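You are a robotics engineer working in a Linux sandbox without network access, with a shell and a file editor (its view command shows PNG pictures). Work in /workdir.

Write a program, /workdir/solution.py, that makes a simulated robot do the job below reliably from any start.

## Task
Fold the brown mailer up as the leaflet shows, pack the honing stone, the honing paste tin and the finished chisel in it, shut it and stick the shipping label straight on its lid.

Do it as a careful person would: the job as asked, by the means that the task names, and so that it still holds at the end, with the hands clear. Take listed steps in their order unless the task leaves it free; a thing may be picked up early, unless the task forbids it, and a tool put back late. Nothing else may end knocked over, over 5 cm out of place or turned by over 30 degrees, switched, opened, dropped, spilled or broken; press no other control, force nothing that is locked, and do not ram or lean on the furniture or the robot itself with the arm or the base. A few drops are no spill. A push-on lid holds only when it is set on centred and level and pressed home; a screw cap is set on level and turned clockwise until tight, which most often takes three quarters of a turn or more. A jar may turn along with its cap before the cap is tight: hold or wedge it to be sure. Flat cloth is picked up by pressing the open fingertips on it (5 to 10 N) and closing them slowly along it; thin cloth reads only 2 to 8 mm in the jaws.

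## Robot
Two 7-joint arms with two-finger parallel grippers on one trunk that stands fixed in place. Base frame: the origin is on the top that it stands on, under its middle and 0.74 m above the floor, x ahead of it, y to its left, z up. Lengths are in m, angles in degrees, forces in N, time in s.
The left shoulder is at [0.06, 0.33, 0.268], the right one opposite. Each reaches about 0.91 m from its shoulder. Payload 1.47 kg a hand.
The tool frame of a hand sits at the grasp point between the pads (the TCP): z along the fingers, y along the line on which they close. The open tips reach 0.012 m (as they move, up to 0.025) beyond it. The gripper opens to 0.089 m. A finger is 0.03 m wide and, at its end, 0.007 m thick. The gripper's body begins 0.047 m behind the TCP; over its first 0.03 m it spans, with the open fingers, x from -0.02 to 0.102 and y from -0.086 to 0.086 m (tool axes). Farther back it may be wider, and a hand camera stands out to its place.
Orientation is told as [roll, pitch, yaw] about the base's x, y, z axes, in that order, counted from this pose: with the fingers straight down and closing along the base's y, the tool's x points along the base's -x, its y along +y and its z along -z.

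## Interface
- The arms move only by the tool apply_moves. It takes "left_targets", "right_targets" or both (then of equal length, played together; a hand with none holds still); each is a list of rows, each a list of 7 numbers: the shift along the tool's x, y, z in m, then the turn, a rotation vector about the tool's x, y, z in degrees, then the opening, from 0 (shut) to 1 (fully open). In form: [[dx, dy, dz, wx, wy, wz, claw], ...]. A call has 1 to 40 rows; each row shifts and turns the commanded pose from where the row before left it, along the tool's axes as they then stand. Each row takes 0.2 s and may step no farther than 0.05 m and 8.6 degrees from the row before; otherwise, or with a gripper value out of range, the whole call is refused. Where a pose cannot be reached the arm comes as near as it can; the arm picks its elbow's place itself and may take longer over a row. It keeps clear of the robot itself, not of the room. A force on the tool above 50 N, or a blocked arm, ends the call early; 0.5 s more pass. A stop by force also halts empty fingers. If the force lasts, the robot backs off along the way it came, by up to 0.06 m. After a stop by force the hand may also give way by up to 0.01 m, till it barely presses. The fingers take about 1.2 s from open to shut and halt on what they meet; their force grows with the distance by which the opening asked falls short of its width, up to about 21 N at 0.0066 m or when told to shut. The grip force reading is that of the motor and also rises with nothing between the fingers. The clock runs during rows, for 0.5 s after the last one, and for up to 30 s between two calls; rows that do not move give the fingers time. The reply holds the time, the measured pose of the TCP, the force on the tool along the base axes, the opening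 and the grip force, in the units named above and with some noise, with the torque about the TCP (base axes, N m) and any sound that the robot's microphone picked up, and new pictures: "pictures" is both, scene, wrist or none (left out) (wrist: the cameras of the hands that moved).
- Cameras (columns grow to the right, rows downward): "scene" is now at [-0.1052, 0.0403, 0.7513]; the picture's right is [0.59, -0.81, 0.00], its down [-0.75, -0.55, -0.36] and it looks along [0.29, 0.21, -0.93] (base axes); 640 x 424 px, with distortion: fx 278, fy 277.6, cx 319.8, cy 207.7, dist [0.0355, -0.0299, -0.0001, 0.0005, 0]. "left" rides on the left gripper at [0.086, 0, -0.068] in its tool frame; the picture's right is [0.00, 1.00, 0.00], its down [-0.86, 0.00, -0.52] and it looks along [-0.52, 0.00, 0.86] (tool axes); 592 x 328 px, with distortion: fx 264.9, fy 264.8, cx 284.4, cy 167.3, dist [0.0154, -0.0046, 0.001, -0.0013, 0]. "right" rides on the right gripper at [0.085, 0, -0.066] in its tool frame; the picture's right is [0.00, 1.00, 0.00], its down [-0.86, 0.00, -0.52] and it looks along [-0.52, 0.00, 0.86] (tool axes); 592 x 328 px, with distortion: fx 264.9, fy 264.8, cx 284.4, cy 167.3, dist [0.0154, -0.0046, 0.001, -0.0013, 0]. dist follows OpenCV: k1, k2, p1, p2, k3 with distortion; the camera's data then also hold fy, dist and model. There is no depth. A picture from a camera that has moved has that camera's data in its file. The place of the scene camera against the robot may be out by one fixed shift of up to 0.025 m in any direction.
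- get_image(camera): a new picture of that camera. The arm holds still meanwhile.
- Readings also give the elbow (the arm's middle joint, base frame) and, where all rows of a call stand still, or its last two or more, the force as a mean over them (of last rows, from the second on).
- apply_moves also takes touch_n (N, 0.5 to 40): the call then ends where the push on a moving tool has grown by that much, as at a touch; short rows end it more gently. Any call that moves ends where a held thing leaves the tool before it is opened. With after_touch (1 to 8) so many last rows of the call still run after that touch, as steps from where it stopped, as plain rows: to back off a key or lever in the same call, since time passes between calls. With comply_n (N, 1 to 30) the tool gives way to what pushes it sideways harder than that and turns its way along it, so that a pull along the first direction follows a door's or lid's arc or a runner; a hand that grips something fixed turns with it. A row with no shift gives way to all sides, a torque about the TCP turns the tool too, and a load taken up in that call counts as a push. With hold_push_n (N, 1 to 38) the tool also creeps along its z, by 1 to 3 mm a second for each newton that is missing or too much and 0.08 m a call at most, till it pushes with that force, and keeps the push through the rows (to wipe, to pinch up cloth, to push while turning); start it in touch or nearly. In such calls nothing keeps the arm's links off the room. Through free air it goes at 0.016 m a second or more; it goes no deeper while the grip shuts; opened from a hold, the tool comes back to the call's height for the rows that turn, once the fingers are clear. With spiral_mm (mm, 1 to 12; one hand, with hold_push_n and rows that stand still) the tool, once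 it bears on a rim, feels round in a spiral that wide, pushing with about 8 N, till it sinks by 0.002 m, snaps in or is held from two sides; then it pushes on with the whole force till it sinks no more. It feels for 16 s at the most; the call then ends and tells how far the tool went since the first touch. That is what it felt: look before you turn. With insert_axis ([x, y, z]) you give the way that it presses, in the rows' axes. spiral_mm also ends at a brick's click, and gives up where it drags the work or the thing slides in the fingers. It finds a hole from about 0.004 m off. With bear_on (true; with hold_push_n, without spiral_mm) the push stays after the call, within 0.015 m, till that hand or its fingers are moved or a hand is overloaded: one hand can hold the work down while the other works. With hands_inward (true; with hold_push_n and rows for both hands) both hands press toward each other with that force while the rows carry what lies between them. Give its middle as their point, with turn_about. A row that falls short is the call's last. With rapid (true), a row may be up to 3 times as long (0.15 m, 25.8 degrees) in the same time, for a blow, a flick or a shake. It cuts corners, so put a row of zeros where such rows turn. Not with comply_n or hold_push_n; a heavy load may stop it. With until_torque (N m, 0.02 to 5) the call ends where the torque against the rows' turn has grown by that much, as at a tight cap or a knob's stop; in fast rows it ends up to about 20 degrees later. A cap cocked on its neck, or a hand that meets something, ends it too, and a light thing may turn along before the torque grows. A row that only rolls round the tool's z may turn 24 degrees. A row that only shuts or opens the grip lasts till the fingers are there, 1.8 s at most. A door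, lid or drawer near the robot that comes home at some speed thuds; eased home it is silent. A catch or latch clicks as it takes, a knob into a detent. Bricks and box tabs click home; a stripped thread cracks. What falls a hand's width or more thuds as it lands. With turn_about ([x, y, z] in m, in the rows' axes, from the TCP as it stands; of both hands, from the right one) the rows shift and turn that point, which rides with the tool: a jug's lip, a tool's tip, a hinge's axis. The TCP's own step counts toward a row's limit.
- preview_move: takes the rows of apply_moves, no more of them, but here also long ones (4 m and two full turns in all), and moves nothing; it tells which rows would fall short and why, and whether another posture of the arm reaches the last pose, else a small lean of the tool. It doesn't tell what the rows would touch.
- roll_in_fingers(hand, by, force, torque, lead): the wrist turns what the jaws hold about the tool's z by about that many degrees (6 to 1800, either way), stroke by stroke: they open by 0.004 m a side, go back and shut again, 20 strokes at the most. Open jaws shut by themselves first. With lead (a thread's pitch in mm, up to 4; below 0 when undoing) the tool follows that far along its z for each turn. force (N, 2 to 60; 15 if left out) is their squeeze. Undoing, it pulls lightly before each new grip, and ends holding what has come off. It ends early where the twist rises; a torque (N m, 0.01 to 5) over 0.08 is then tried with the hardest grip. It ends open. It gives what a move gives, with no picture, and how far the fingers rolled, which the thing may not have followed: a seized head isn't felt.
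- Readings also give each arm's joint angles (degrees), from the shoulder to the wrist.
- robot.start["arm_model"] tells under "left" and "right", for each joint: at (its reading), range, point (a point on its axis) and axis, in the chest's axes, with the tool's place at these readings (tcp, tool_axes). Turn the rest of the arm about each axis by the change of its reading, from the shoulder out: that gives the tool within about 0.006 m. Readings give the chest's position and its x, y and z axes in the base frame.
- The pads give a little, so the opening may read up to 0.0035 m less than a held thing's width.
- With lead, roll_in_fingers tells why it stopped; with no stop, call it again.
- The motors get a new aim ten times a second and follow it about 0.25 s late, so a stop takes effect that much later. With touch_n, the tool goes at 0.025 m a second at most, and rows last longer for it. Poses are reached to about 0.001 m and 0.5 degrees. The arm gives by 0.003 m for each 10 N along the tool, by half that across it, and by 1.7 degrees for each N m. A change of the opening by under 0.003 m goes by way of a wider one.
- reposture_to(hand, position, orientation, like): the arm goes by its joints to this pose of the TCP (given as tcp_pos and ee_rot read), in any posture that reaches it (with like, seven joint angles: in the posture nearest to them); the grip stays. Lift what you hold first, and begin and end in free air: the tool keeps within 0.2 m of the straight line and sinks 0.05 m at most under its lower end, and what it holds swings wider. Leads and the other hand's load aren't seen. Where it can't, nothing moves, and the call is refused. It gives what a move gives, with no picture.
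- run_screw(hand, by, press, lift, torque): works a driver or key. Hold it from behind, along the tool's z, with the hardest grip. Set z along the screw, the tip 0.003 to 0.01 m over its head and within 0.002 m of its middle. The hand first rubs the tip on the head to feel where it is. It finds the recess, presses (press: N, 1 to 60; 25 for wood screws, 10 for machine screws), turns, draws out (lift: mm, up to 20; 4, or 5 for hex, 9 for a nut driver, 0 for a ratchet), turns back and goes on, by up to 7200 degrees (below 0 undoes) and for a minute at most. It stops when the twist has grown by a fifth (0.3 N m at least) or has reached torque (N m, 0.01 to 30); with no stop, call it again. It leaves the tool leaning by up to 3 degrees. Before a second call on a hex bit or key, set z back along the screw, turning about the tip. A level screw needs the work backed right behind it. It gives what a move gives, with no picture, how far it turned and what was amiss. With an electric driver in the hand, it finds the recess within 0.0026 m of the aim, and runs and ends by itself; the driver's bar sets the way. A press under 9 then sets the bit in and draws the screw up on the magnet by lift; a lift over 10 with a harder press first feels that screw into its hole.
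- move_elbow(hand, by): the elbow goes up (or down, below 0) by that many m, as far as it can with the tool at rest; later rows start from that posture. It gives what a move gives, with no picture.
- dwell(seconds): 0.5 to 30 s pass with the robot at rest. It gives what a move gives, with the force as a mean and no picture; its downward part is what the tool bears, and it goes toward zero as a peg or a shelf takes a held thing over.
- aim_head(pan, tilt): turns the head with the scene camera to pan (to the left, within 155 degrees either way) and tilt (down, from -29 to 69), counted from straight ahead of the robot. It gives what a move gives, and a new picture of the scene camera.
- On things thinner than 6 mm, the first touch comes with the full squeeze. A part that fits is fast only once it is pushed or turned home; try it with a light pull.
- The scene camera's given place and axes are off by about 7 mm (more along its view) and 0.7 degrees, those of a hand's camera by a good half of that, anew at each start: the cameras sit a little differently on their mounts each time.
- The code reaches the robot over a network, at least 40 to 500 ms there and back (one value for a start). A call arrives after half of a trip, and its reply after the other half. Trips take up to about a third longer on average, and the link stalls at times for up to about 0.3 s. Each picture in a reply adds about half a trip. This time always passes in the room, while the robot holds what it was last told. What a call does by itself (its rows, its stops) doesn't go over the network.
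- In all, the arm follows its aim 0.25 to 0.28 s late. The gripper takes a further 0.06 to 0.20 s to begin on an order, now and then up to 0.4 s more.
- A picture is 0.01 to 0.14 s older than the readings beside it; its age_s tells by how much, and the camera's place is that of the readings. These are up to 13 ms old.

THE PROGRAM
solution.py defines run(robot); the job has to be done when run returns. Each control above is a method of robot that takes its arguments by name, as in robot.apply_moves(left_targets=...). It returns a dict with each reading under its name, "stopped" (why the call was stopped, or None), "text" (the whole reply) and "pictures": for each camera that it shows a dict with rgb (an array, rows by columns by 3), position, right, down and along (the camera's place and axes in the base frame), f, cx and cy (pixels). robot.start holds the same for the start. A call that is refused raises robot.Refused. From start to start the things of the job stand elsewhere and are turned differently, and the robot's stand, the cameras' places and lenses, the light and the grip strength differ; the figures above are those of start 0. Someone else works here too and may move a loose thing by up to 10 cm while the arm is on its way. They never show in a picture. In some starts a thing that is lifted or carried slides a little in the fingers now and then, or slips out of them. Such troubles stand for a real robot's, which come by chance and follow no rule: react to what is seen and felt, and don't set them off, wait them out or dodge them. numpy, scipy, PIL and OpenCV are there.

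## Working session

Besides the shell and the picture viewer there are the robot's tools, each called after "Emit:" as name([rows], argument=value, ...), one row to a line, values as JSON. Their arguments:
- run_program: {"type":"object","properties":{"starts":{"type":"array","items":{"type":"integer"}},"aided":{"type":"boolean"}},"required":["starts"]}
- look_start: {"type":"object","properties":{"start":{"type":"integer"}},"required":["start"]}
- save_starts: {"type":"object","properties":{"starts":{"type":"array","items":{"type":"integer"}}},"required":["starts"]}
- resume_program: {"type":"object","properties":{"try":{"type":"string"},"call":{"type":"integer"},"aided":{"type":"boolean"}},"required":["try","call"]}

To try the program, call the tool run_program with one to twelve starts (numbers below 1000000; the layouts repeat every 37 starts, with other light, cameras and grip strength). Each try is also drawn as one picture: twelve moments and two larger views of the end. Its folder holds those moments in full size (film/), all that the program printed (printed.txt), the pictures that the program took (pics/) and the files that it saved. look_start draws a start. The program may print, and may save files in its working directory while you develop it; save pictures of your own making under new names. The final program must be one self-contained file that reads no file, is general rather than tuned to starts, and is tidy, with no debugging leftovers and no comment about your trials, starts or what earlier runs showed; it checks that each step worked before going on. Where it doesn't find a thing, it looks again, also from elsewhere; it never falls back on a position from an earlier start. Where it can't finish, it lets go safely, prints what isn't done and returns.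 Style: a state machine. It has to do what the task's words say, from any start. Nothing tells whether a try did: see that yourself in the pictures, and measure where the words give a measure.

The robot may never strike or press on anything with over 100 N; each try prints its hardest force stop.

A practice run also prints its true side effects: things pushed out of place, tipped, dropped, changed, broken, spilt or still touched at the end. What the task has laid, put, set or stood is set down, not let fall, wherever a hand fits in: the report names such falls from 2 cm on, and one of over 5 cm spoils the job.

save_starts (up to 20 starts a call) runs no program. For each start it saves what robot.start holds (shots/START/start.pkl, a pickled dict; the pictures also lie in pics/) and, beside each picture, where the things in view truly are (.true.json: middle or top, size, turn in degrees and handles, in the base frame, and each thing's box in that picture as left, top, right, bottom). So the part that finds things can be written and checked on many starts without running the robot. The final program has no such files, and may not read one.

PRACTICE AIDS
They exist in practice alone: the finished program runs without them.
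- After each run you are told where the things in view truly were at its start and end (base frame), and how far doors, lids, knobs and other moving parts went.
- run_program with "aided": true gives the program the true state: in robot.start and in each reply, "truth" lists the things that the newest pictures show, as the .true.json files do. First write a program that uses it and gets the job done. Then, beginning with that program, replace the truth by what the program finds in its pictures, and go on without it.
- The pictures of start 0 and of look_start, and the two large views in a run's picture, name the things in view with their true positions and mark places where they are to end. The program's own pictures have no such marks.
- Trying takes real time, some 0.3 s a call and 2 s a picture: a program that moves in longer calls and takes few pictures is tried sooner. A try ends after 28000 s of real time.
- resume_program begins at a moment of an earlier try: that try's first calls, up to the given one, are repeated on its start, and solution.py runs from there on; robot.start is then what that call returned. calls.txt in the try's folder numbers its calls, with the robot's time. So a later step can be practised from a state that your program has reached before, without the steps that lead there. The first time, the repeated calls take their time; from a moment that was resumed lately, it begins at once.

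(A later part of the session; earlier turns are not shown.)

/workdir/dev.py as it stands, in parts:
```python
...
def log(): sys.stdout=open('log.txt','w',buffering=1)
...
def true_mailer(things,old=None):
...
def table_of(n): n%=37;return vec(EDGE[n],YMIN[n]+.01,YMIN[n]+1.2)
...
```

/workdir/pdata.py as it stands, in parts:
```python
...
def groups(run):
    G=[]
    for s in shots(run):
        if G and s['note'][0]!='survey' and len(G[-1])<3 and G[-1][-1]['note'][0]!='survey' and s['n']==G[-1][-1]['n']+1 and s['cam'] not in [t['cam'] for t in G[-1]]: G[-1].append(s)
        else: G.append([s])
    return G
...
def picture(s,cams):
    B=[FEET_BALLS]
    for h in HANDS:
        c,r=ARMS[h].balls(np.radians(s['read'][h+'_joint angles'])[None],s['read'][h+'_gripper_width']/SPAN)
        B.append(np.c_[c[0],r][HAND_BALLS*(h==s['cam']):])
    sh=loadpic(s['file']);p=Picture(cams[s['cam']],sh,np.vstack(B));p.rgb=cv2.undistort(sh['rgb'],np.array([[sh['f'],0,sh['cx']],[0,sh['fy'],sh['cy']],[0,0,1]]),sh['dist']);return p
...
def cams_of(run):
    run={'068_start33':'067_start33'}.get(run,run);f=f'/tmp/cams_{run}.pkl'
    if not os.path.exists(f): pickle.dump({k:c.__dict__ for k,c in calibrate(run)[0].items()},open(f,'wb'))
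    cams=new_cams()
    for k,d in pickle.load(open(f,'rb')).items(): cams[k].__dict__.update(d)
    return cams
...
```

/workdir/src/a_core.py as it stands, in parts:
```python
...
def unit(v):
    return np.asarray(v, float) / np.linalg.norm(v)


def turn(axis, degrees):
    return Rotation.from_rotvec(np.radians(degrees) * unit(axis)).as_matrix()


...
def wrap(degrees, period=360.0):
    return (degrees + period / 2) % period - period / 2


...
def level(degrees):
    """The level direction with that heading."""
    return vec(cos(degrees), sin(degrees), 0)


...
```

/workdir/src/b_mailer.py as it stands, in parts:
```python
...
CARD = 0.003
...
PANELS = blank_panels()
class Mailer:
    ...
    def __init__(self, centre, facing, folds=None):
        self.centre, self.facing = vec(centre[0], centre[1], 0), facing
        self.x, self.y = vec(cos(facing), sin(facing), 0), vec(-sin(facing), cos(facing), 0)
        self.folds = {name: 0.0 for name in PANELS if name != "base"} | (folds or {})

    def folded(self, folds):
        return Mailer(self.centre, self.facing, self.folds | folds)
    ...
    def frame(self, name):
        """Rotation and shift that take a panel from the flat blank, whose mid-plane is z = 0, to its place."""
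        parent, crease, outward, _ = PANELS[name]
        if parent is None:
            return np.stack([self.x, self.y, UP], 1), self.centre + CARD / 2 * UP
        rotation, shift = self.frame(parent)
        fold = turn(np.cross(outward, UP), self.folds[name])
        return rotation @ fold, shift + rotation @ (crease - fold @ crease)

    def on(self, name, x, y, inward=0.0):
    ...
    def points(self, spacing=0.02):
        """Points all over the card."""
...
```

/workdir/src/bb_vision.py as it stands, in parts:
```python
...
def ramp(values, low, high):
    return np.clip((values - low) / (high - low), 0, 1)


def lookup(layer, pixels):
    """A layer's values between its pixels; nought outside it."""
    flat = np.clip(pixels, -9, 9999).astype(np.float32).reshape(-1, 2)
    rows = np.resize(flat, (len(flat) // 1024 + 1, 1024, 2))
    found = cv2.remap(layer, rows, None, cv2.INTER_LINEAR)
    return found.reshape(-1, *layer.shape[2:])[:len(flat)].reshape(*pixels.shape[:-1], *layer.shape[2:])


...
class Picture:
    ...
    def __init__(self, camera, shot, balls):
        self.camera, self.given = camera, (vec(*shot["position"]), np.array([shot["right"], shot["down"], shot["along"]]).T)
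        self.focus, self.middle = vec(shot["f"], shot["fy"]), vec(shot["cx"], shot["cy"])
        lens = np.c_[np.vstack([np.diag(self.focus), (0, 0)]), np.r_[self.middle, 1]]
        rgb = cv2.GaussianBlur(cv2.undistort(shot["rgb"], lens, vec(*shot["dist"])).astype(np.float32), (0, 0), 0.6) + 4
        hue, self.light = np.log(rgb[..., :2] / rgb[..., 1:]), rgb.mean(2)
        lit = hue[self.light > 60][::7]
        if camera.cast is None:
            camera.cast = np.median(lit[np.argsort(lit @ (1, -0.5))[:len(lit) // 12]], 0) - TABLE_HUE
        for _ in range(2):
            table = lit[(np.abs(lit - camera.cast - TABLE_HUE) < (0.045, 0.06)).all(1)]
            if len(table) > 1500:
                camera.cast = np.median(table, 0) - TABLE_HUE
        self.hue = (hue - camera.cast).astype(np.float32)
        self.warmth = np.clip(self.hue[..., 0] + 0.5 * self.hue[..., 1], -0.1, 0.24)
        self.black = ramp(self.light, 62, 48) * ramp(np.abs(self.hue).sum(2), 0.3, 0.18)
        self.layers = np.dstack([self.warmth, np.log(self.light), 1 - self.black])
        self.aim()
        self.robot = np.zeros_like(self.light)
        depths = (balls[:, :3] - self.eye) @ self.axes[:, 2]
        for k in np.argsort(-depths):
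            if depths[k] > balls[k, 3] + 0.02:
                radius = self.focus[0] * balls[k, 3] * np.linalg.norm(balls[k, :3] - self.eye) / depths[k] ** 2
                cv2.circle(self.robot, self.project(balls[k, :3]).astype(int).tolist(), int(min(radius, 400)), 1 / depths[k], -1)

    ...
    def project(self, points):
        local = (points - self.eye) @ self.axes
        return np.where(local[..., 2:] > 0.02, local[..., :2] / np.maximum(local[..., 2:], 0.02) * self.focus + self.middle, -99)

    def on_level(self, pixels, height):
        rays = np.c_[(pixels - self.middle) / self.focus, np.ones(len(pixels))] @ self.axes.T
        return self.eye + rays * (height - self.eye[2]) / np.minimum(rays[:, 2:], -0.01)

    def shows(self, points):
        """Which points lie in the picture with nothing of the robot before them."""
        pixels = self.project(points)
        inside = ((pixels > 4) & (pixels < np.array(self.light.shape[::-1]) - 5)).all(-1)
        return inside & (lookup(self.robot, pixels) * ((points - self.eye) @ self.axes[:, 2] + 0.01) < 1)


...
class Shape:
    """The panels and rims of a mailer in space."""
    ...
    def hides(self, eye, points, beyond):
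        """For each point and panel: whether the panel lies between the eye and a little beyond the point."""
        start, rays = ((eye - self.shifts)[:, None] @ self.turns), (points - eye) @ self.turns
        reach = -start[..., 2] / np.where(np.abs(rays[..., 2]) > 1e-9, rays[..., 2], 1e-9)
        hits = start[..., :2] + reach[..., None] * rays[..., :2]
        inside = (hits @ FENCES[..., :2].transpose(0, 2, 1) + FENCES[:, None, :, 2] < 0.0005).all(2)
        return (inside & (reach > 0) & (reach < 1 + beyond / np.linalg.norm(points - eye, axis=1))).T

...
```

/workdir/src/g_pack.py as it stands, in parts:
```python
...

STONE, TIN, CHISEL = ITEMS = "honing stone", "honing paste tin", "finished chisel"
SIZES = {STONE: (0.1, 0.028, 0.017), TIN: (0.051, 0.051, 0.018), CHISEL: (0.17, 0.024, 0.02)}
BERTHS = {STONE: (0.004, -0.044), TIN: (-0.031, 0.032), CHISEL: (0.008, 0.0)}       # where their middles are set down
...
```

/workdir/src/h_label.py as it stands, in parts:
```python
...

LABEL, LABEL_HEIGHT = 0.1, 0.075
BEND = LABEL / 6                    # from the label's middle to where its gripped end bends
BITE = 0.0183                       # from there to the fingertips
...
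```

View /workdir/v/a.png

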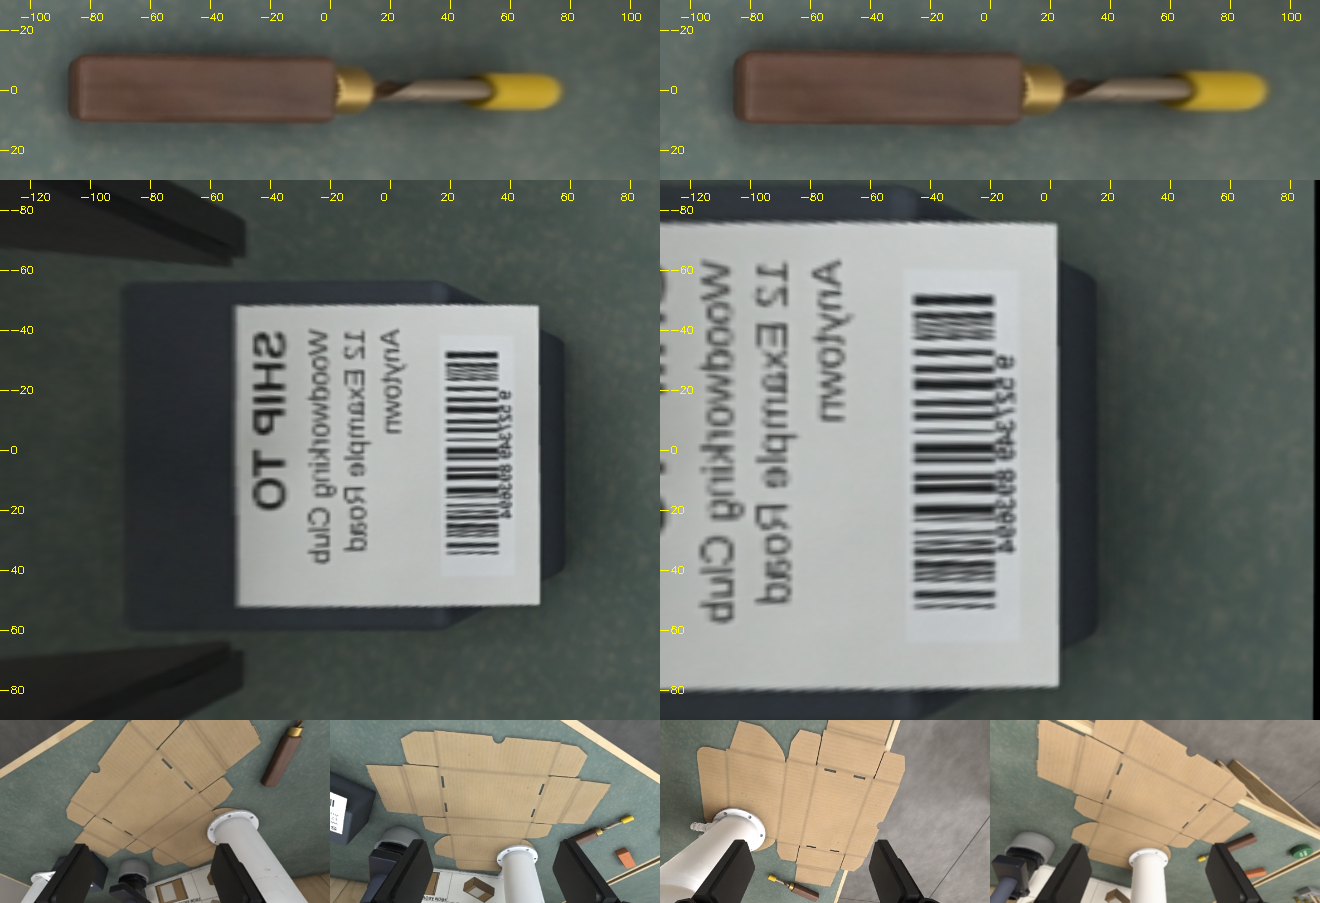

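```bash
cd /workdir; cat > /tmp/col.py <<'E'
import sys;sys.path.insert(0,'/workdir')
from pdata import *
from collections import defaultdict
D=defaultdict(list);rng=np.random.default_rng(0)
for run in ('067_start33','067_start8','067_start19','067_start5','068_start33'):
    cams=cams_of(run)
    for gi,g in enumerate(groups(run)):
        if g[0]['note'][0]=='look' and gi%4: continue
        for s in g:
            p=picture(s,cams);box=true_mailer(s['things']) if any(t['name']=='brown mailer' for t in s['things']) else None
            def add(k,c,f,xs,ys,z):
                P=vec(c[0],c[1],z)+rng.uniform(*xs,(30,1))*level(f)+rng.uniform(*ys,(30,1))*level(f+90);ok=p.shows(P)
                if box: ok&=~Shape(box).hides(p.eye,P,-.004).any(1)
                uv=p.project(P[ok]);
                if ok.sum()>20:
                    v=np.c_[lookup(p.hue,uv),lookup(p.light,uv)];b=lookup(p.black,uv)
                    if k=='feeder' or b.mean()<.3: D[k,run[4:],s['cam'][0]].append(np.median(v,0))
            for t in s['things']:
                c,f=t.get('centre'),t.get('yaw')
                if t['name']==STONE: add('stone',c,f,(-.04,.04),(-.008,.008),c[2]+.008)
                if t['name']==TIN: add('tin',c,f,(-.015,.015),(.016,.018),c[2]+.008)
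                if t['name']==CHISEL: add('handle',c,f,(-.075,-.005),(-.006,.006),c[2]+.01);add('cap',c,f,(.07,.08),(-.002,.002),c[2]+.003)
                if t['name']=='shipping label' and t['tilt']<3:
                    add('label',c,f-90,(.008,.015),(-.04,.04),c[2])
                    if c[2]>.07: add('feeder',c,f-90,(-.082,-.06),(-.04,.04),.074)
for k in sorted(D):
    v=np.array(D[k])
    if k[1] in('start33','start5','start8','start19'): print(*k,len(v),' '.join(f"{a:.2f}/{b:.2f}/{c:.2f}" for a,b,c in np.percentile(v[:,:2],(8,50,92),0).T),np.percentile(v[:,2],(8,50,92)).round())
E
python /tmp/col.py
```

```text
067_start8 5.3s [ 0.22    0.1731 27.8643] 0.7142907512652791 [ 0.23    0.175  29.2017] 6.3036231884288245 err [0.2 0.7 0. ] -0.11
   scene [ 2.5 -3.  27.4] [ 0.55 -0.23 -0.25] [ 0.0088 -0.0282]
   left [-1.1  0.  -3.6] [-0.45  0.01 -0.12] [ 0.0133 -0.0392]
   right [ 0.9 -4.5  4.5] [-0.15  0.27  0.36] [-0.0179 -0.0421]
067_start19 5.3s [ 0.2644 -0.2537 -2.8979] 0.589289532757849 [ 0.2819 -0.2481 -2.675 ] 5.729080082123495 err [-0.3  0.6  0. ] -0.0
   scene [-3.3 -6.5 12.6] [ 0.6   0.26 -0.05] [0.0799 0.0591]
   left [4.6 4.1 4.3] [-0.01  0.05 -0.04] [0.061  0.0379]
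   right [1.  0.9 3.7] [-0.2  -0.22  0.25] [0.0664 0.0599]
067_start5 5.6s [ 0.2125 -0.1694 20.8425] 0.7840462267480718 [ 0.225  -0.16   20.2852] 7.147191816104144 err [0.5 0.8 0. ] 0.01
   scene [-3.8 -8.7 11.5] [ 0.48 -0.15  0.55] [0.0509 0.0198]
   left [3.6 0.2 4.6] [-0.1   0.28 -0.01] [0.0402 0.0149]
   right [-3.5  4.   8.5] [-0.04  0.16 -0.01] [ 0.0017 -0.0061]
cap start19 l 6 0.07/0.10/0.12 0.70/0.84/1.05 [151. 174. 182.]
cap start19 r 6 0.00/0.11/0.15 0.94/1.21/1.28 [161. 176. 191.]
cap start33 l 7 0.13/0.15/0.19 0.26/0.72/0.97 [ 81. 112. 127.]
cap start33 r 4 0.13/0.16/0.16 0.94/1.14/1.22 [131. 139. 167.]
cap start33 s 18 0.09/0.10/0.14 0.43/0.68/0.72 [103. 137. 144.]
cap start5 l 2 0.09/0.10/0.12 0.63/0.73/0.83 [163. 168. 172.]
cap start5 r 3 0.09/0.10/0.12 0.90/1.00/1.01 [191. 193. 195.]
cap start5 s 3 0.04/0.07/0.09 0.28/0.62/0.65 [139. 141. 145.]
cap start8 l 4 0.11/0.13/0.15 0.71/0.91/1.21 [131. 156. 163.]
cap start8 r 3 0.17/0.17/0.17 1.30/1.36/1.41 [127. 136. 141.]
cap start8 s 3 0.11/0.11/0.12 0.73/0.74/0.77 [137. 139. 145.]
feeder start19 l 1 -0.03/-0.03/-0.03 0.01/0.01/0.01 [51. 51. 51.]
feeder start19 r 2 -0.09/-0.09/-0.08 -0.09/-0.09/-0.09 [83. 86. 88.]
feeder start19 s 6 -0.10/-0.09/-0.09 -0.10/-0.09/-0.09 [78. 79. 90.]
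feeder start33 l 2 -0.09/-0.08/-0.08 -0.09/-0.09/-0.08 [46. 49. 51.]
feeder start33 r 6 -0.06/-0.04/-0.01 -0.05/-0.01/0.02 [23. 43. 67.]
feeder start5 l 3 -0.08/-0.02/-0.00 -0.06/0.03/0.03 [38. 41. 78.]
feeder start5 r 3 -0.09/-0.09/-0.05 -0.09/-0.08/-0.05 [30. 81. 90.]
feeder start5 s 5 -0.10/-0.10/-0.09 -0.09/-0.09/-0.08 [64. 70. 77.]
feeder start8 l 3 -0.09/-0.08/-0.00 -0.09/-0.07/0.04 [46. 66. 71.]
feeder start8 r 2 -0.02/-0.02/-0.02 0.00/0.01/0.01 [34. 35. 37.]
feeder start8 s 1 -0.10/-0.10/-0.10 -0.09/-0.09/-0.09 [69. 69. 69.]
handle start19 l 5 0.15/0.17/0.19 0.09/0.11/0.12 [103. 116. 124.]
handle start19 r 4 0.16/0.24/0.25 0.11/0.15/0.17 [102. 111. 114.]
handle start33 l 5 0.08/0.18/0.20 0.08/0.11/0.11 [ 68.  92. 107.]
handle start33 r 7 0.16/0.19/0.22 0.08/0.11/0.13 [ 80.  90. 117.]
handle start33 s 17 0.14/0.14/0.17 0.06/0.07/0.24 [ 85.  97. 100.]
handle start5 l 3 0.02/0.16/0.16 0.04/0.08/0.09 [ 97. 100. 125.]
handle start5 r 5 0.07/0.19/0.21 0.05/0.12/0.12 [ 99. 108. 145.]
handle start8 l 4 0.10/0.19/0.22 0.08/0.10/0.13 [ 94.  97. 101.]
handle start8 r 3 0.19/0.21/0.24 0.11/0.14/0.14 [82. 91. 94.]
handle start8 s 3 0.12/0.12/0.12 0.05/0.05/0.05 [110. 113. 116.]
label start19 l 1 -0.06/-0.06/-0.06 -0.03/-0.03/-0.03 [258. 258. 258.]
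label start19 r 1 -0.07/-0.07/-0.07 -0.06/-0.06/-0.06 [259. 259. 259.]
label start19 s 5 -0.08/-0.07/-0.06 -0.06/-0.05/-0.03 [237. 245. 246.]
label start33 l 4 -0.03/-0.02/-0.01 -0.01/-0.01/0.00 [188. 211. 228.]
label start33 r 4 -0.03/-0.03/-0.03 -0.02/-0.01/0.00 [208. 239. 257.]
label start33 s 1 -0.02/-0.02/-0.02 -0.01/-0.01/-0.01 [234. 234. 234.]
label start5 l 1 -0.04/-0.04/-0.04 -0.00/-0.00/-0.00 [249. 249. 249.]
label start5 r 2 -0.00/-0.00/0.00 0.01/0.01/0.01 [258. 258. 259.]
label start5 s 5 -0.04/-0.04/-0.04 -0.01/-0.01/-0.01 [202. 225. 236.]
label start8 l 2 -0.03/-0.03/-0.02 0.01/0.01/0.01 [215. 225. 235.]
stone start19 l 3 0.27/0.28/0.30 0.24/0.27/0.27 [154. 161. 169.]
stone start19 r 3 0.32/0.39/0.40 0.27/0.36/0.36 [156. 161. 173.]
stone start33 l 9 0.41/0.46/0.47 0.34/0.35/0.36 [ 69.  97. 134.]
stone start33 r 7 0.42/0.45/0.47 0.34/0.34/0.36 [ 82. 113. 151.]
stone start33 s 14 0.16/0.40/0.42 0.30/0.34/0.35 [ 51. 128. 140.]
stone start5 l 2 0.37/0.39/0.41 0.28/0.31/0.33 [139. 139. 139.]
stone start5 r 3 0.43/0.44/0.44 0.35/0.35/0.35 [149. 152. 161.]
stone start8 l 1 0.40/0.40/0.40 0.31/0.31/0.31 [116. 116. 116.]
stone start8 r 2 0.41/0.42/0.43 0.32/0.33/0.33 [130. 135. 139.]
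stone start8 s 3 0.43/0.43/0.43 0.33/0.33/0.33 [125. 127. 135.]
tin start19 r 2 -0.53/-0.50/-0.47 0.26/0.27/0.28 [114. 116. 118.]
tin start33 l 11 -0.56/-0.48/-0.43 0.23/0.26/0.32 [50. 81. 91.]
tin start33 r 8 -0.60/-0.55/-0.47 0.25/0.32/0.34 [ 62.  85. 109.]
tin start33 s 15 -0.42/-0.42/0.11 0.19/0.20/0.28 [ 85.  97. 100.]
tin start5 r 2 -0.45/-0.45/-0.44 0.23/0.23/0.23 [111. 112. 113.]
tin start8 l 1 -0.49/-0.49/-0.49 0.25/0.25/0.25 [92. 92. 92.]
tin start8 r 2 -0.53/-0.48/-0.43 0.22/0.25/0.28 [92. 93. 95.]
tin start8 s 3 -0.38/-0.38/-0.37 0.18/0.18/0.18 [103. 104. 105.]
```

```bash
cd /workdir
python - <<'E'
import sys;sys.path.insert(0,'/workdir')
from tools.sub import sub
sub('src/b_mailer.py','''if name != "base"} | (folds or {})
''','''if name != "base"} | (folds or {})
        self.frames = {"base": (np.stack([self.x, self.y, UP], 1), self.centre + CARD / 2 * UP)}
''')
sub('src/b_mailer.py','''        parent, crease, outward, _ = PANELS[name]
        if parent is None:
            return np.stack([self.x, self.y, UP], 1), self.centre + CARD / 2 * UP
        rotation, shift = self.frame(parent)
        fold = turn(np.cross(outward, UP), self.folds[name])
        return rotation @ fold, shift + rotation @ (crease - fold @ crease)
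''','''        if name not in self.frames:
            parent, crease, outward, _ = PANELS[name]
            rotation, shift = self.frame(parent)
            fold = turn(vec(outward[1], -outward[0], 0), self.folds[name])
            self.frames[name] = rotation @ fold, shift + rotation @ (crease - fold @ crease)
        return self.frames[name]
''')
sub('src/bb_vision.py','''        self.layers = np.dstack([self.warmth, np.log(self.light), 1 - self.black])
''','''        self.layers = np.dstack([self.warmth, np.log(self.light), 1 - self.black])
        self.known = {}
''')
sub('src/bb_vision.py','''    def shows(self, points):''','''    def colour(self, name):
        """How far each pixel has that colour, from 0 to 1."""
        red, green = self.hue[..., 0], self.hue[..., 1]
        if name in ("orange", "brown"):
            strong = ramp(red + green, 0.38, 0.5) if name == "orange" else ramp(red + green, 0.55, 0.43)
            return strong * ramp(red - 0.6 * green, 0.03, 0.08) * ramp(self.light, 25, 35)
        if name == "yellow":
            return ramp(green - 1.5 * red, 0.28, 0.42) * ramp(red, -0.12, -0.04) * ramp(self.light, 50, 70)
        if name == "green":
            return closed(ramp(red, -0.24, -0.33) * ramp(green, 0.08, 0.14) * ramp(self.light, 25, 35), 7)
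        if name == "white":
            return closed(ramp(self.light, 135, 175) * ramp(np.abs(red + 0.03) + np.abs(green), 0.17, 0.12), 9)
        if name == "feeder":
            return closed(np.maximum(self.colour("white"), ramp(self.light, 125, 105) * ramp(green, -0.015, -0.05)), 5)
        if name == "table":
            return ramp(red - 0.5 * green, -0.07, -0.11) * ramp(green, -0.04, 0)
        return ramp(self.warmth, 0.08, 0.18) * (1 - self.black)

    def evidence(self, name):
        """Positive where the picture has that colour, nought where the robot hides it, else negative: less so on
        the card, which may hide it too."""
        if name not in self.known:
            against = (1 - self.black) * (1 - (0.9 if name == "card" else 1) * (self.robot > 0)) * (1 - 0.6 * self.colour("card"))
            colour = self.colour(name)
            self.known[name] = (colour - (1 - colour) * against).astype(np.float32)
        return self.known[name]

    def covered(self, name, points):
        """The evidence of a colour within the outline of these points, and the number of pixels in that outline."""
        pixels = self.project(points)
        low, high = np.clip([pixels.min(0) - 2, pixels.max(0) + 3], 0, self.light.shape[::-1]).astype(int)
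        if (pixels == -99).any() or (high <= low).any():
            return 0.0, 1.0
        hull, mask = cv2.convexHull(((pixels - low) * 16).astype(np.int32)), np.zeros((high - low)[::-1], np.uint8)
        cv2.fillConvexPoly(mask, hull, 255, cv2.LINE_AA, 4)
        total = (mask * self.evidence(name)[low[1]:high[1], low[0]:high[0]]).sum() / 255
        return total, max(cv2.contourArea(hull) / 256, mask.sum() / 255, 1)

    def shows(self, points):''')
sub('src/bb_vision.py','''def lookup(layer, pixels):''','''def closed(layer, size):
    """A layer without its narrow gaps, such as print."""
    return cv2.morphologyEx(layer.astype(np.float32), cv2.MORPH_CLOSE, np.ones((size, size), np.uint8))


def lookup(layer, pixels):''')
E
cat > src/bc_things.py <<'E'


# ---------------------------------------------------------------- finding the other things

STONE, TIN, CHISEL = ITEMS = "honing stone", "honing paste tin", "finished chisel"
LABEL, LABEL_HEIGHT = 0.1, 0.075


def block(first, last, half_width, foot, top):
    return np.array([(x, y, z) for x in (first, last) for y in (-half_width, half_width) for z in (foot, top)])


SOLIDS = {          # the parts of each thing: colour and corners; the first part is the one to look for
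    STONE: [("orange", block(-0.05, 0.05, 0.014, 0, 0.017))],
    TIN: [("green", np.array([0.025 * level(a) + z * UP for a in range(0, 360, 20) for z in (0, 0.017)]))],
    CHISEL: [("brown", block(-0.084, 0.004, 0.011, 0.001, 0.019)), ("yellow", block(0.064, 0.084, 0.005, 0.005, 0.015))],
    "label": [("white", block(-0.05, 0.05, 0.05, 0, 0))],
    "feeder": [("white", block(-0.05, 0.05, 0.05, 0, 0)), ("feeder", block(-0.089, 0.017, 0.058, -LABEL_HEIGHT, 0))]}


def likeness(name, pictures, place, rotation):
    """For each picture: the evidence for that thing at that place, and the most that it could be."""
    return np.array([np.sum([picture.covered(colour, corners @ rotation.T + place) for colour, corners in SOLIDS[name]], 0)
                     for picture in pictures])


def climb(score, start, steps):
    """The values near start at which score is highest."""
    steps = vec(*steps)
    found = optimize.minimize(lambda x: -score(start + steps * x), np.zeros(len(steps)), method="Nelder-Mead", options={
        "initial_simplex": np.vstack([np.zeros(len(steps)), np.eye(len(steps))]), "xatol": 0.03, "fatol": 1e9})
    return start + steps * found.x


def patches(name, pictures, height):
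    """Where there are patches of that thing's colour that are not too small or large for it; the best fitting first."""
    (colour, corners), found = SOLIDS[name][0], []
    for picture in pictures:
        mask = cv2.morphologyEx((picture.evidence(colour) > 0).astype(np.uint8), cv2.MORPH_OPEN, np.ones((3, 3), np.uint8))
        _, _, stats, middles = cv2.connectedComponentsWithStats(mask)
        for size, place in zip(stats[1:, 4], picture.on_level(middles[1:], height + corners[:, 2].mean())):
            share = size / picture.covered(colour, corners - corners.mean(0) + place)[1]
            if 0.2 < share < 2.5:
                found.append((abs(np.log(share)), place))
    return [place for _, place in sorted(found, key=lambda patch: patch[0])]


def locate(name, pictures, height, allowed, known=None):
    """The pose (x, y, facing) at that height at which a thing shows best, of those that are allowed, with the share
    of it that is seen in the clearest picture. A pose that is known already is tried too."""
    def shares(pose):
        return likeness(name, pictures, vec(*pose[:2], height), turn(UP, pose[2]))

    def score(pose):
        return shares(pose)[:, 0].sum()

    starts, middle = [] if known is None else [vec(*known)], SOLIDS[name][0][1].mean(0)
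    for place in patches(name, pictures, height):
        if allowed(place) and len(starts) < 5:
            facings = (0,) if name == TIN else range(0, 180 if name in (STONE, "label") else 360, 15)
            pose = max((vec(*(place - turn(UP, facing) @ middle)[:2], facing) for facing in facings), key=score)
            if all(np.linalg.norm((pose - start) * vec(1, 1, 0.0007)) > 0.012 for start in starts):
                starts.append(pose)
    poses = sorted((climb(score, start, (0.005, 0.005, 6)) for start in sorted(starts, key=score)[-2:]), key=score)
    poses = [climb(score, pose, (-0.002, -0.002, -2)) for pose in poses if allowed(pose)][-1:]
    return (poses[0], max(seen / most for seen, most in shares(poses[0]))) if poses else (None, 0.0)


def table_bounds(pictures, box):
    """The table's front edge and its right and left ends, from its green top."""
    xs, ys = np.arange(0.1, 0.62, 0.004), np.arange(-1.1, 1.1, 0.004)
    grid = np.stack(np.meshgrid(xs, ys, [0.0]), -1)[:, :, 0]
    green = np.max([lookup(picture.colour("table").astype(np.float32), picture.project(grid)) for picture in pictures], 0) > 0.5
    green = ndimage.binary_opening(green, np.ones((3, 3)))
    ahead = np.percentile((xs * green)[np.abs(ys - 0.05) < 0.35].max(1), 70)
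    card = box.points()[:, 1]
    top = (green[:, xs < ahead - 0.02].mean(1) > 0.1) | ((ys > card.min()) & (ys < card.max())) | (np.abs(ys) < 0.3)
    return vec(ahead + 0.012, ys[~top & (ys < 0)].max(initial=-1.1), ys[~top & (ys > 0)].min(initial=1.1))
E
python - <<'E'
import sys;sys.path.insert(0,'/workdir')
from tools.sub import sub
sub('src/g_pack.py','''STONE, TIN, CHISEL = ITEMS = "honing stone", "honing paste tin", "finished chisel"
''','')
sub('src/h_label.py','''LABEL, LABEL_HEIGHT = 0.1, 0.075
''','')
E
cat > /tmp/it.py <<'E'
import sys;sys.path.insert(0,'/workdir')
from pdata import *
def err(name,pose,t):
    d=(vec(*pose[:2])-t['centre'][:2])@turn(UP,t['yaw'])[:2,:2]*1e3
    return f"{d[0]:.0f},{d[1]:.0f}"+('' if name==TIN else f",{wrap(pose[2]-t['yaw']+90*(name in('feeder','label')),180 if name==STONE else 90 if name=='label' else 360):.0f}")
for run in sys.argv[1:]:
    cams=cams_of(run);G=groups(run);table=table_of(int(run.split('start')[1]))
    ok=lambda p:-.05<p[0]<table[0]+.01 and table[1]-.02<p[1]<table[2]+.02
    S=[g[0] for g in G if g[0]['note'][0]=='survey']
    if S:
        S+=G[len(S)];G=[S]+G[len(S)-2:];t=time.process_time();print(run,'table',table_bounds([picture(s,cams) for s in S],true_mailer(S[-3]['things'])),table,round(time.process_time()-t,1))
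    for i,g in enumerate(G):
        if i and i%5 and g[0]['note'][0]=='look': continue
        P=[picture(s,cams) for s in g];T={t['name']:t for s in g for t in s['things']};o=f"{i}{g[0]['note'][0][0]} ";t0=time.process_time()
        for name in ITEMS+('feeder','label'):
            t=T.get('shipping label' if name in('feeder','label') else name)
            if name=='label' and (not t or t['centre'][2]>.07): continue
            pose,sh=locate(name,P,{'feeder':.075,'label':.0645}.get(name,0),ok)
            o+=f"| {name[-5:]} {sh:.2f} "+('-' if pose is None else 'FALSE' if t is None else err(name,pose,t))+('' if t else '(unseen)')+' '
        print(o,f'{time.process_time()-t0:.1f}s')
E
python /tmp/it.py 067_start33 068_start33 067_start8 067_start19 067_start5
```

```text
067_start33 table [ 0.464 -0.38   0.8  ] [ 0.471 -0.41   0.78 ] 1.2
0s | stone 0.84 2,-1,-0 | e tin 0.80 -2,0 | hisel 0.65 1,-2,1 | eeder 0.69 -283,26,-96  5.1s
5l | stone 0.72 2,2,-0 | e tin 0.59 1,2 | hisel 0.43 -1,-4,0 | eeder 0.02 -265,-239,-80  0.7s
10l | stone 0.73 2,2,-0 | e tin 0.60 -0,2 | hisel 0.47 -1,-4,2 | eeder 0.00 -(unseen)  0.5s
15l | stone 0.77 2,3,1 | e tin 0.56 2,2 | hisel 0.40 -3,-3,1 | eeder 0.00 -  1.0s
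20l | stone 0.73 2,3,0 | e tin 0.55 -1,0 | hisel 0.40 -1,-1,-1 | eeder 0.00 -  0.7s
25l | stone 0.73 2,2,0 | e tin 0.86 -1,-1 | hisel 0.63 1,-3,1 | eeder 0.00 FALSE(unseen)  0.5s
30l | stone 0.74 2,2,0 | e tin 0.55 -1,2 | hisel 0.42 -1,-4,1 | eeder 0.10 -667,-369,145  1.1s
35l | stone 0.73 2,2,1 | e tin 0.59 -0,2 | hisel 0.42 -1,-4,1 | eeder 0.87 -10,-9,-79  0.8s
39f | stone 0.90 0,-0,-0 | e tin 0.71 -1,2 | hisel 0.63 -3,-0,-0 | eeder 0.00 -(unseen)  0.8s
40f | stone 0.98 -1,1,-0 | e tin 0.67 -2,1 | hisel 0.42 -1,-4,1 | eeder 0.26 FALSE(unseen)  1.0s
42f | stone 0.96 -2,2,0 | e tin 0.74 -2,-0 | hisel 0.64 1,-0,-0 | eeder 0.00 -(unseen)  0.8s
43f | stone 0.95 -1,3,-1 | e tin 0.72 -5,-3 | hisel 0.42 -1,-5,1 | eeder 0.00 FALSE(unseen)  0.8s
45f | stone 0.78 -2,3,0 | e tin 0.60 -5,-1 | hisel 0.41 -1,-2,-0 | eeder 0.11 FALSE(unseen)  1.0s
46f | stone 0.85 -12,3,0 | e tin 0.54 -2,1 | hisel 0.90 -79,-1,-180 | eeder 0.00 -(unseen)  0.7s
47f | stone 0.99 1,1,0 | e tin 0.56 -1,3 | hisel 0.74 2,0,-0 | eeder 0.00 -(unseen)  1.0s
50l | stone 0.56 12,-19,53 | e tin -0.02 1,-2 | hisel 0.13 3,2,-1 | eeder 0.50 -633,-6,-56  1.2s
55l | stone 0.00 - | e tin 0.00 - | hisel 0.00 - | eeder 0.00 -  0.4s
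0l | stone 0.75 0,2,-1 | e tin 0.50 -1,0 | hisel 0.48 -1,2,-1 | eeder 0.93 -23,-20,-151  1.2s
4l | stone 0.00 -(unseen) | e tin 0.00 -(unseen) | hisel 0.00 -(unseen) | eeder 0.93 2,1,-0  0.7s
5l | stone 0.00 -(unseen) | e tin 0.00 -(unseen) | hisel 0.00 -(unseen) | eeder 0.42 -271,35,-24  0.4s
6l | stone 0.00 -(unseen) | e tin 0.00 -(unseen) | hisel 0.00 -(unseen) | eeder 0.42 -196,357,-68  0.5s
7l | stone 0.00 -(unseen) | e tin 0.00 -(unseen) | hisel 0.00 -(unseen) | eeder 0.53 -6,-2,-92 | label 0.94 1,-0,-1  0.8s
8l | stone 0.00 -(unseen) | e tin 0.00 -(unseen) | hisel 0.00 -(unseen) | eeder 0.47 6,-6,90 | label 0.95 -0,-1,1  0.9s
067_start8 table [ 0.364 -0.38   0.8  ] [ 0.354 -0.48   0.71 ] 1.3
0s | stone 0.71 -1,1,0 | e tin 0.80 1,-0 | hisel 0.74 1,-2,-0 | eeder 0.76 -200,60,-44  6.0s
5l | stone 0.69 -0,3,-1 | e tin 0.53 3,-1 | hisel 0.65 -83,-1,179 | eeder 0.00 -  0.3s
067_start19 table [ 0.364 -0.784  0.4  ] [ 0.351 -0.87   0.32 ] 1.0
0s | stone 0.77 3,-0,1 | e tin 0.86 1,-1 | hisel 0.72 1,-0,-0 | eeder 0.90 -377,376,-45  5.5s
1f | stone 0.29 0,1,-4 | e tin 0.11 12,44 | hisel 0.82 -78,-0,-180 | eeder 0.87 -2,-0,-0  1.3s
2f | stone 0.80 2,-0,1 | e tin 0.00 - | hisel 0.78 2,1,0 | eeder 0.69 -540,300,-127  1.2s
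5l | stone 0.56 0,-1,-4 | e tin 0.00 -(unseen) | hisel 0.00 - | eeder 0.90 -699,367,126  0.7s
10l | stone 0.56 -0,-0,-2 | e tin 0.80 1,2 | hisel 0.31 4,2,1 | eeder 0.86 0,0,0  1.0s
067_start5 table [ 0.412 -0.728  0.452] [ 0.399 -0.795  0.395] 1.1
0s | stone 0.77 -0,-1,1 | e tin 0.82 1,-0 | hisel 0.58 1,2,0 | eeder 0.84 -450,-30,21  6.5s
5l | stone 0.62 4,-0,-1 | e tin 0.00 - | hisel 0.51 -75,10,165 | eeder 0.86 -0,-2,0  1.0s
10l | stone 0.59 12,-1,1 | e tin 0.74 4,2 | hisel 0.56 2,3,1 | eeder 0.88 -2,-2,0  0.8s
15l | stone 0.78 -1,-1,1 | e tin 0.81 1,0 | hisel 0.41 -76,2,178 | eeder 0.91 0,-1,1  1.2s
```

```bash
cd /workdir; python - <<'E'
import sys;sys.path.insert(0,'/workdir')
from tools.sub import sub
sub('src/bb_vision.py','''            return closed(ramp(self.light, 135, 175) * ramp(np.abs(red + 0.03) + np.abs(green), 0.17, 0.12), 9)
        if name == "feeder":
            return closed(np.maximum(self.colour("white"), ramp(self.light, 125, 105) * ramp(green, -0.015, -0.05)), 5)
''','''            return closed(ramp(self.light, 135, 175) * ramp(np.abs(red + 0.03) + np.abs(green), 0.17, 0.12), 9)
        if name == "slate":
            return ramp(self.light, 125, 105) * ramp(green, -0.015, -0.05)
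        if name == "feeder":
            return closed(np.maximum(self.colour("white") * (self.robot == 0), self.colour("slate")), 5)
''')
sub('src/bc_things.py','''    CHISEL: [("brown", block(-0.084, 0.004, 0.011, 0.001, 0.019)), ("yellow", block(0.064, 0.084, 0.005, 0.005, 0.015))],
''','''    CHISEL: [("brown", block(-0.084, 0.004, 0.011, 0.001, 0.019)), ("yellow", block(0.066, 0.083, 0.004, 0.006, 0.014)),
             ("yellow", block(0.009, 0.016, 0.005, 0.01, 0.016))],
''')
sub('src/bc_things.py','''("feeder", block(-0.089, 0.017, 0.058, -LABEL_HEIGHT, 0))]}''','''("slate", block(-0.087, -0.054, 0.056, 0, 0)),
               ("feeder", block(-0.089, 0.017, 0.058, -LABEL_HEIGHT, 0))]}''')
s=open('src/bc_things.py').read();a=s.index('def likeness');b=s.index('def climb')
s=s[:a]+'''def likeness(name, pictures, place, rotation):
    """For each picture and part of a thing at that place: the evidence for it, and the most that this could be."""
    return np.array([[picture.covered(colour, corners @ rotation.T + place) for colour, corners in SOLIDS[name]] for picture in pictures])


'''+s[b:]
a=s.index('def locate');b=s.index('def table_bounds')
s=s[:a]+'''def locate(name, pictures, height, allowed, known=None):
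    """The pose (x, y, facing) at that height at which a thing shows best, of those that are allowed, with the share
    of it that is seen in the clearest picture. A pose that is known already is tried too."""
    def parts(pose):
        return likeness(name, pictures, vec(*pose[:2], height), turn(UP, pose[2]))

    def score(pose):
        return parts(pose)[..., 0].sum()

    def shares(pose):
        found = parts(pose)
        return found[..., 0] / found[..., 1] @ unit((3, 1.5 if name == CHISEL else 3, 1)[:found.shape[1]]) ** 2

    def around(place, facing):
        return vec(*(place - turn(UP, facing) @ middle)[:2], facing)

    middle, places = SOLIDS[name][0][1].mean(0), []
    for place in filter(allowed, patches(name, pictures, height)):
        places += [place] * all(np.linalg.norm(place - taken) > 0.015 for taken in places)
    starts = [max((around(place, facing) for facing in range(0, 360, 360 if name == TIN else 15)), key=score) for place in places[:8]]
    starts = sorted(starts, key=lambda pose: shares(pose).sum())[-2:] + [vec(*known)] * (known is not None) if places else []
    poses = [climb(score, start, (0.005, 0.005, 6)) for start in starts]
    if name == CHISEL:
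        poses += [around(vec(*pose[:2], 0) + turn(UP, pose[2]) @ middle, pose[2] + 180) for pose in poses]
    poses = [climb(score, pose, (-0.002, -0.002, -2)) for pose in poses if allowed(pose)]
    best = max(poses, key=lambda pose: shares(pose).sum(), default=None)
    return best, 0.0 if best is None else shares(best).max()


'''+s[b:]
s=s.replace('''+ [vec(*known)] * (known is not None) if places else []''','''+ ([vec(*known)] if known and places else [])''')
open('src/bc_things.py','w').write(s)
E
sed -i 's/pose,sh=locate(name,P,{\(.*\)}.get(name,0),ok)/pose,sh=locate(name,P,{\1}.get(name,0),ok if name!="feeder" else lambda p:ok(p) and p[0]>.03 and trunk_gap(p[:2])>.04)/' /tmp/it.py; python /tmp/it.py 067_start33 068_start33 067_start8 067_start19 067_start5
```

```text
067_start33 table [ 0.464 -0.38   0.8  ] [ 0.471 -0.41   0.78 ] 1.0
0s | stone 0.84 2,-1,-0 | e tin 0.80 -2,0 | hisel 0.50 1,-2,1 | eeder 0.85 1,-2,-1  6.2s
5l | stone 0.72 2,2,-0 | e tin 0.59 1,2 | hisel 0.42 -1,-4,1 | eeder 0.37 -122,-310,-123  1.1s
10l | stone 0.73 2,2,-0 | e tin 0.60 -0,2 | hisel 0.45 -1,-4,2 | eeder 0.00 -(unseen)  0.8s
15l | stone 0.77 2,3,1 | e tin 0.56 2,2 | hisel 0.40 -2,-3,1 | eeder 0.00 -  1.3s
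20l | stone 0.73 2,3,0 | e tin 0.55 -1,0 | hisel 0.39 -1,-1,-1 | eeder 0.00 -  1.2s
25l | stone 0.73 2,2,0 | e tin 0.86 -1,-1 | hisel 0.60 1,-3,1 | eeder 0.00 -(unseen)  0.6s
30l | stone 0.74 2,2,0 | e tin 0.55 -1,2 | hisel 0.40 -1,-4,2 | eeder 0.06 -634,-405,155  0.9s
35l | stone 0.73 2,2,1 | e tin 0.59 -0,2 | hisel 0.41 -1,-4,1 | eeder 0.48 -28,-9,-69  0.8s
39f | stone 0.90 0,-0,-0 | e tin 0.71 -1,2 | hisel 0.46 -3,1,1 | eeder 0.00 -(unseen)  0.8s
40f | stone 0.98 -1,1,-0 | e tin 0.67 -2,1 | hisel 0.41 -1,-4,1 | eeder 0.18 FALSE(unseen)  0.8s
42f | stone 0.96 -2,2,0 | e tin 0.74 -2,-0 | hisel 0.58 1,-0,-0 | eeder 0.00 -(unseen)  0.7s
43f | stone 0.95 -1,3,-1 | e tin 0.72 -5,-3 | hisel 0.41 -1,-4,1 | eeder 0.00 -(unseen)  1.4s
45f | stone 0.78 -3,3,0 | e tin 0.60 -5,-1 | hisel 0.38 -0,-2,0 | eeder 0.00 FALSE(unseen)  1.0s
46f | stone 0.85 -12,3,0 | e tin 0.54 -2,1 | hisel 0.78 1,-0,0 | eeder 0.00 -(unseen)  0.7s
47f | stone 0.99 1,1,0 | e tin 0.56 -1,3 | hisel 0.60 2,-0,-1 | eeder 0.12 FALSE(unseen)  1.0s
50l | stone 0.56 12,-19,53 | e tin -0.02 1,-2 | hisel 0.17 3,2,-1 | eeder 0.48 -36,37,-125  1.1s
55l | stone 0.00 - | e tin 0.00 - | hisel 0.00 - | eeder 0.00 -  0.4s
0l | stone 0.75 0,2,-1 | e tin 0.50 -1,0 | hisel 0.42 -1,2,-1 | eeder 0.41 -14,-17,30  0.6s
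4l | stone 0.00 -(unseen) | e tin 0.00 -(unseen) | hisel 0.00 -(unseen) | eeder 0.92 2,1,-0  0.5s
5l | stone 0.00 -(unseen) | e tin 0.00 -(unseen) | hisel 0.00 -(unseen) | eeder 0.09 -151,34,0  0.3s
6l | stone 0.00 -(unseen) | e tin 0.00 -(unseen) | hisel 0.00 -(unseen) | eeder -0.22 -36,-14,101  0.5s
7l | stone 0.00 -(unseen) | e tin 0.00 -(unseen) | hisel 0.00 -(unseen) | eeder 0.19 -6,-1,-91 | label 0.94 1,-0,-1  1.1s
8l | stone 0.00 -(unseen) | e tin 0.00 -(unseen) | hisel 0.00 -(unseen) | eeder 0.23 5,-6,90 | label 0.95 -0,-1,1  0.9s
067_start8 table [ 0.364 -0.38   0.8  ] [ 0.354 -0.48   0.71 ] 0.8
0s | stone 0.71 -1,1,0 | e tin 0.80 1,-0 | hisel 0.68 1,-2,0 | eeder 0.86 -0,0,0  6.9s
5l | stone 0.69 -0,3,-1 | e tin 0.53 3,-1 | hisel 0.59 -2,-2,-1 | eeder 0.00 -  0.6s
067_start19 table [ 0.364 -0.784  0.4  ] [ 0.351 -0.87   0.32 ] 1.2
0s | stone 0.77 3,-0,1 | e tin 0.86 1,-1 | hisel 0.66 1,-0,-0 | eeder 0.94 -1,1,-0  6.2s
1f | stone 0.29 0,1,-4 | e tin 0.11 12,44 | hisel 0.70 2,0,0 | eeder 0.94 -2,0,-0  1.4s
2f | stone 0.80 2,-0,1 | e tin 0.00 - | hisel 0.67 2,1,0 | eeder 0.94 -2,0,-0  1.2s
5l | stone 0.56 0,-1,-4 | e tin 0.00 -(unseen) | hisel 0.00 - | eeder 0.94 -2,1,-0  0.7s
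10l | stone 0.56 -0,-0,-2 | e tin 0.80 1,2 | hisel 0.30 3,-0,2 | eeder 0.93 0,0,1  1.4s
067_start5 table [ 0.412 -0.728  0.452] [ 0.399 -0.795  0.395] 1.0
0s | stone 0.77 -0,-1,1 | e tin 0.82 1,-0 | hisel 0.49 0,2,0 | eeder 0.92 -0,-1,-0  6.1s
5l | stone 0.62 4,-0,-1 | e tin 0.00 - | hisel 0.42 4,3,1 | eeder 0.90 -0,-1,1  1.0s
10l | stone 0.59 12,-1,1 | e tin 0.74 4,2 | hisel 0.43 0,3,2 | eeder 0.93 -2,-1,-0  0.7s
15l | stone 0.78 -1,-1,1 | e tin 0.81 1,0 | hisel 0.51 2,1,0 | eeder 0.93 -1,-1,1  1.4s
```

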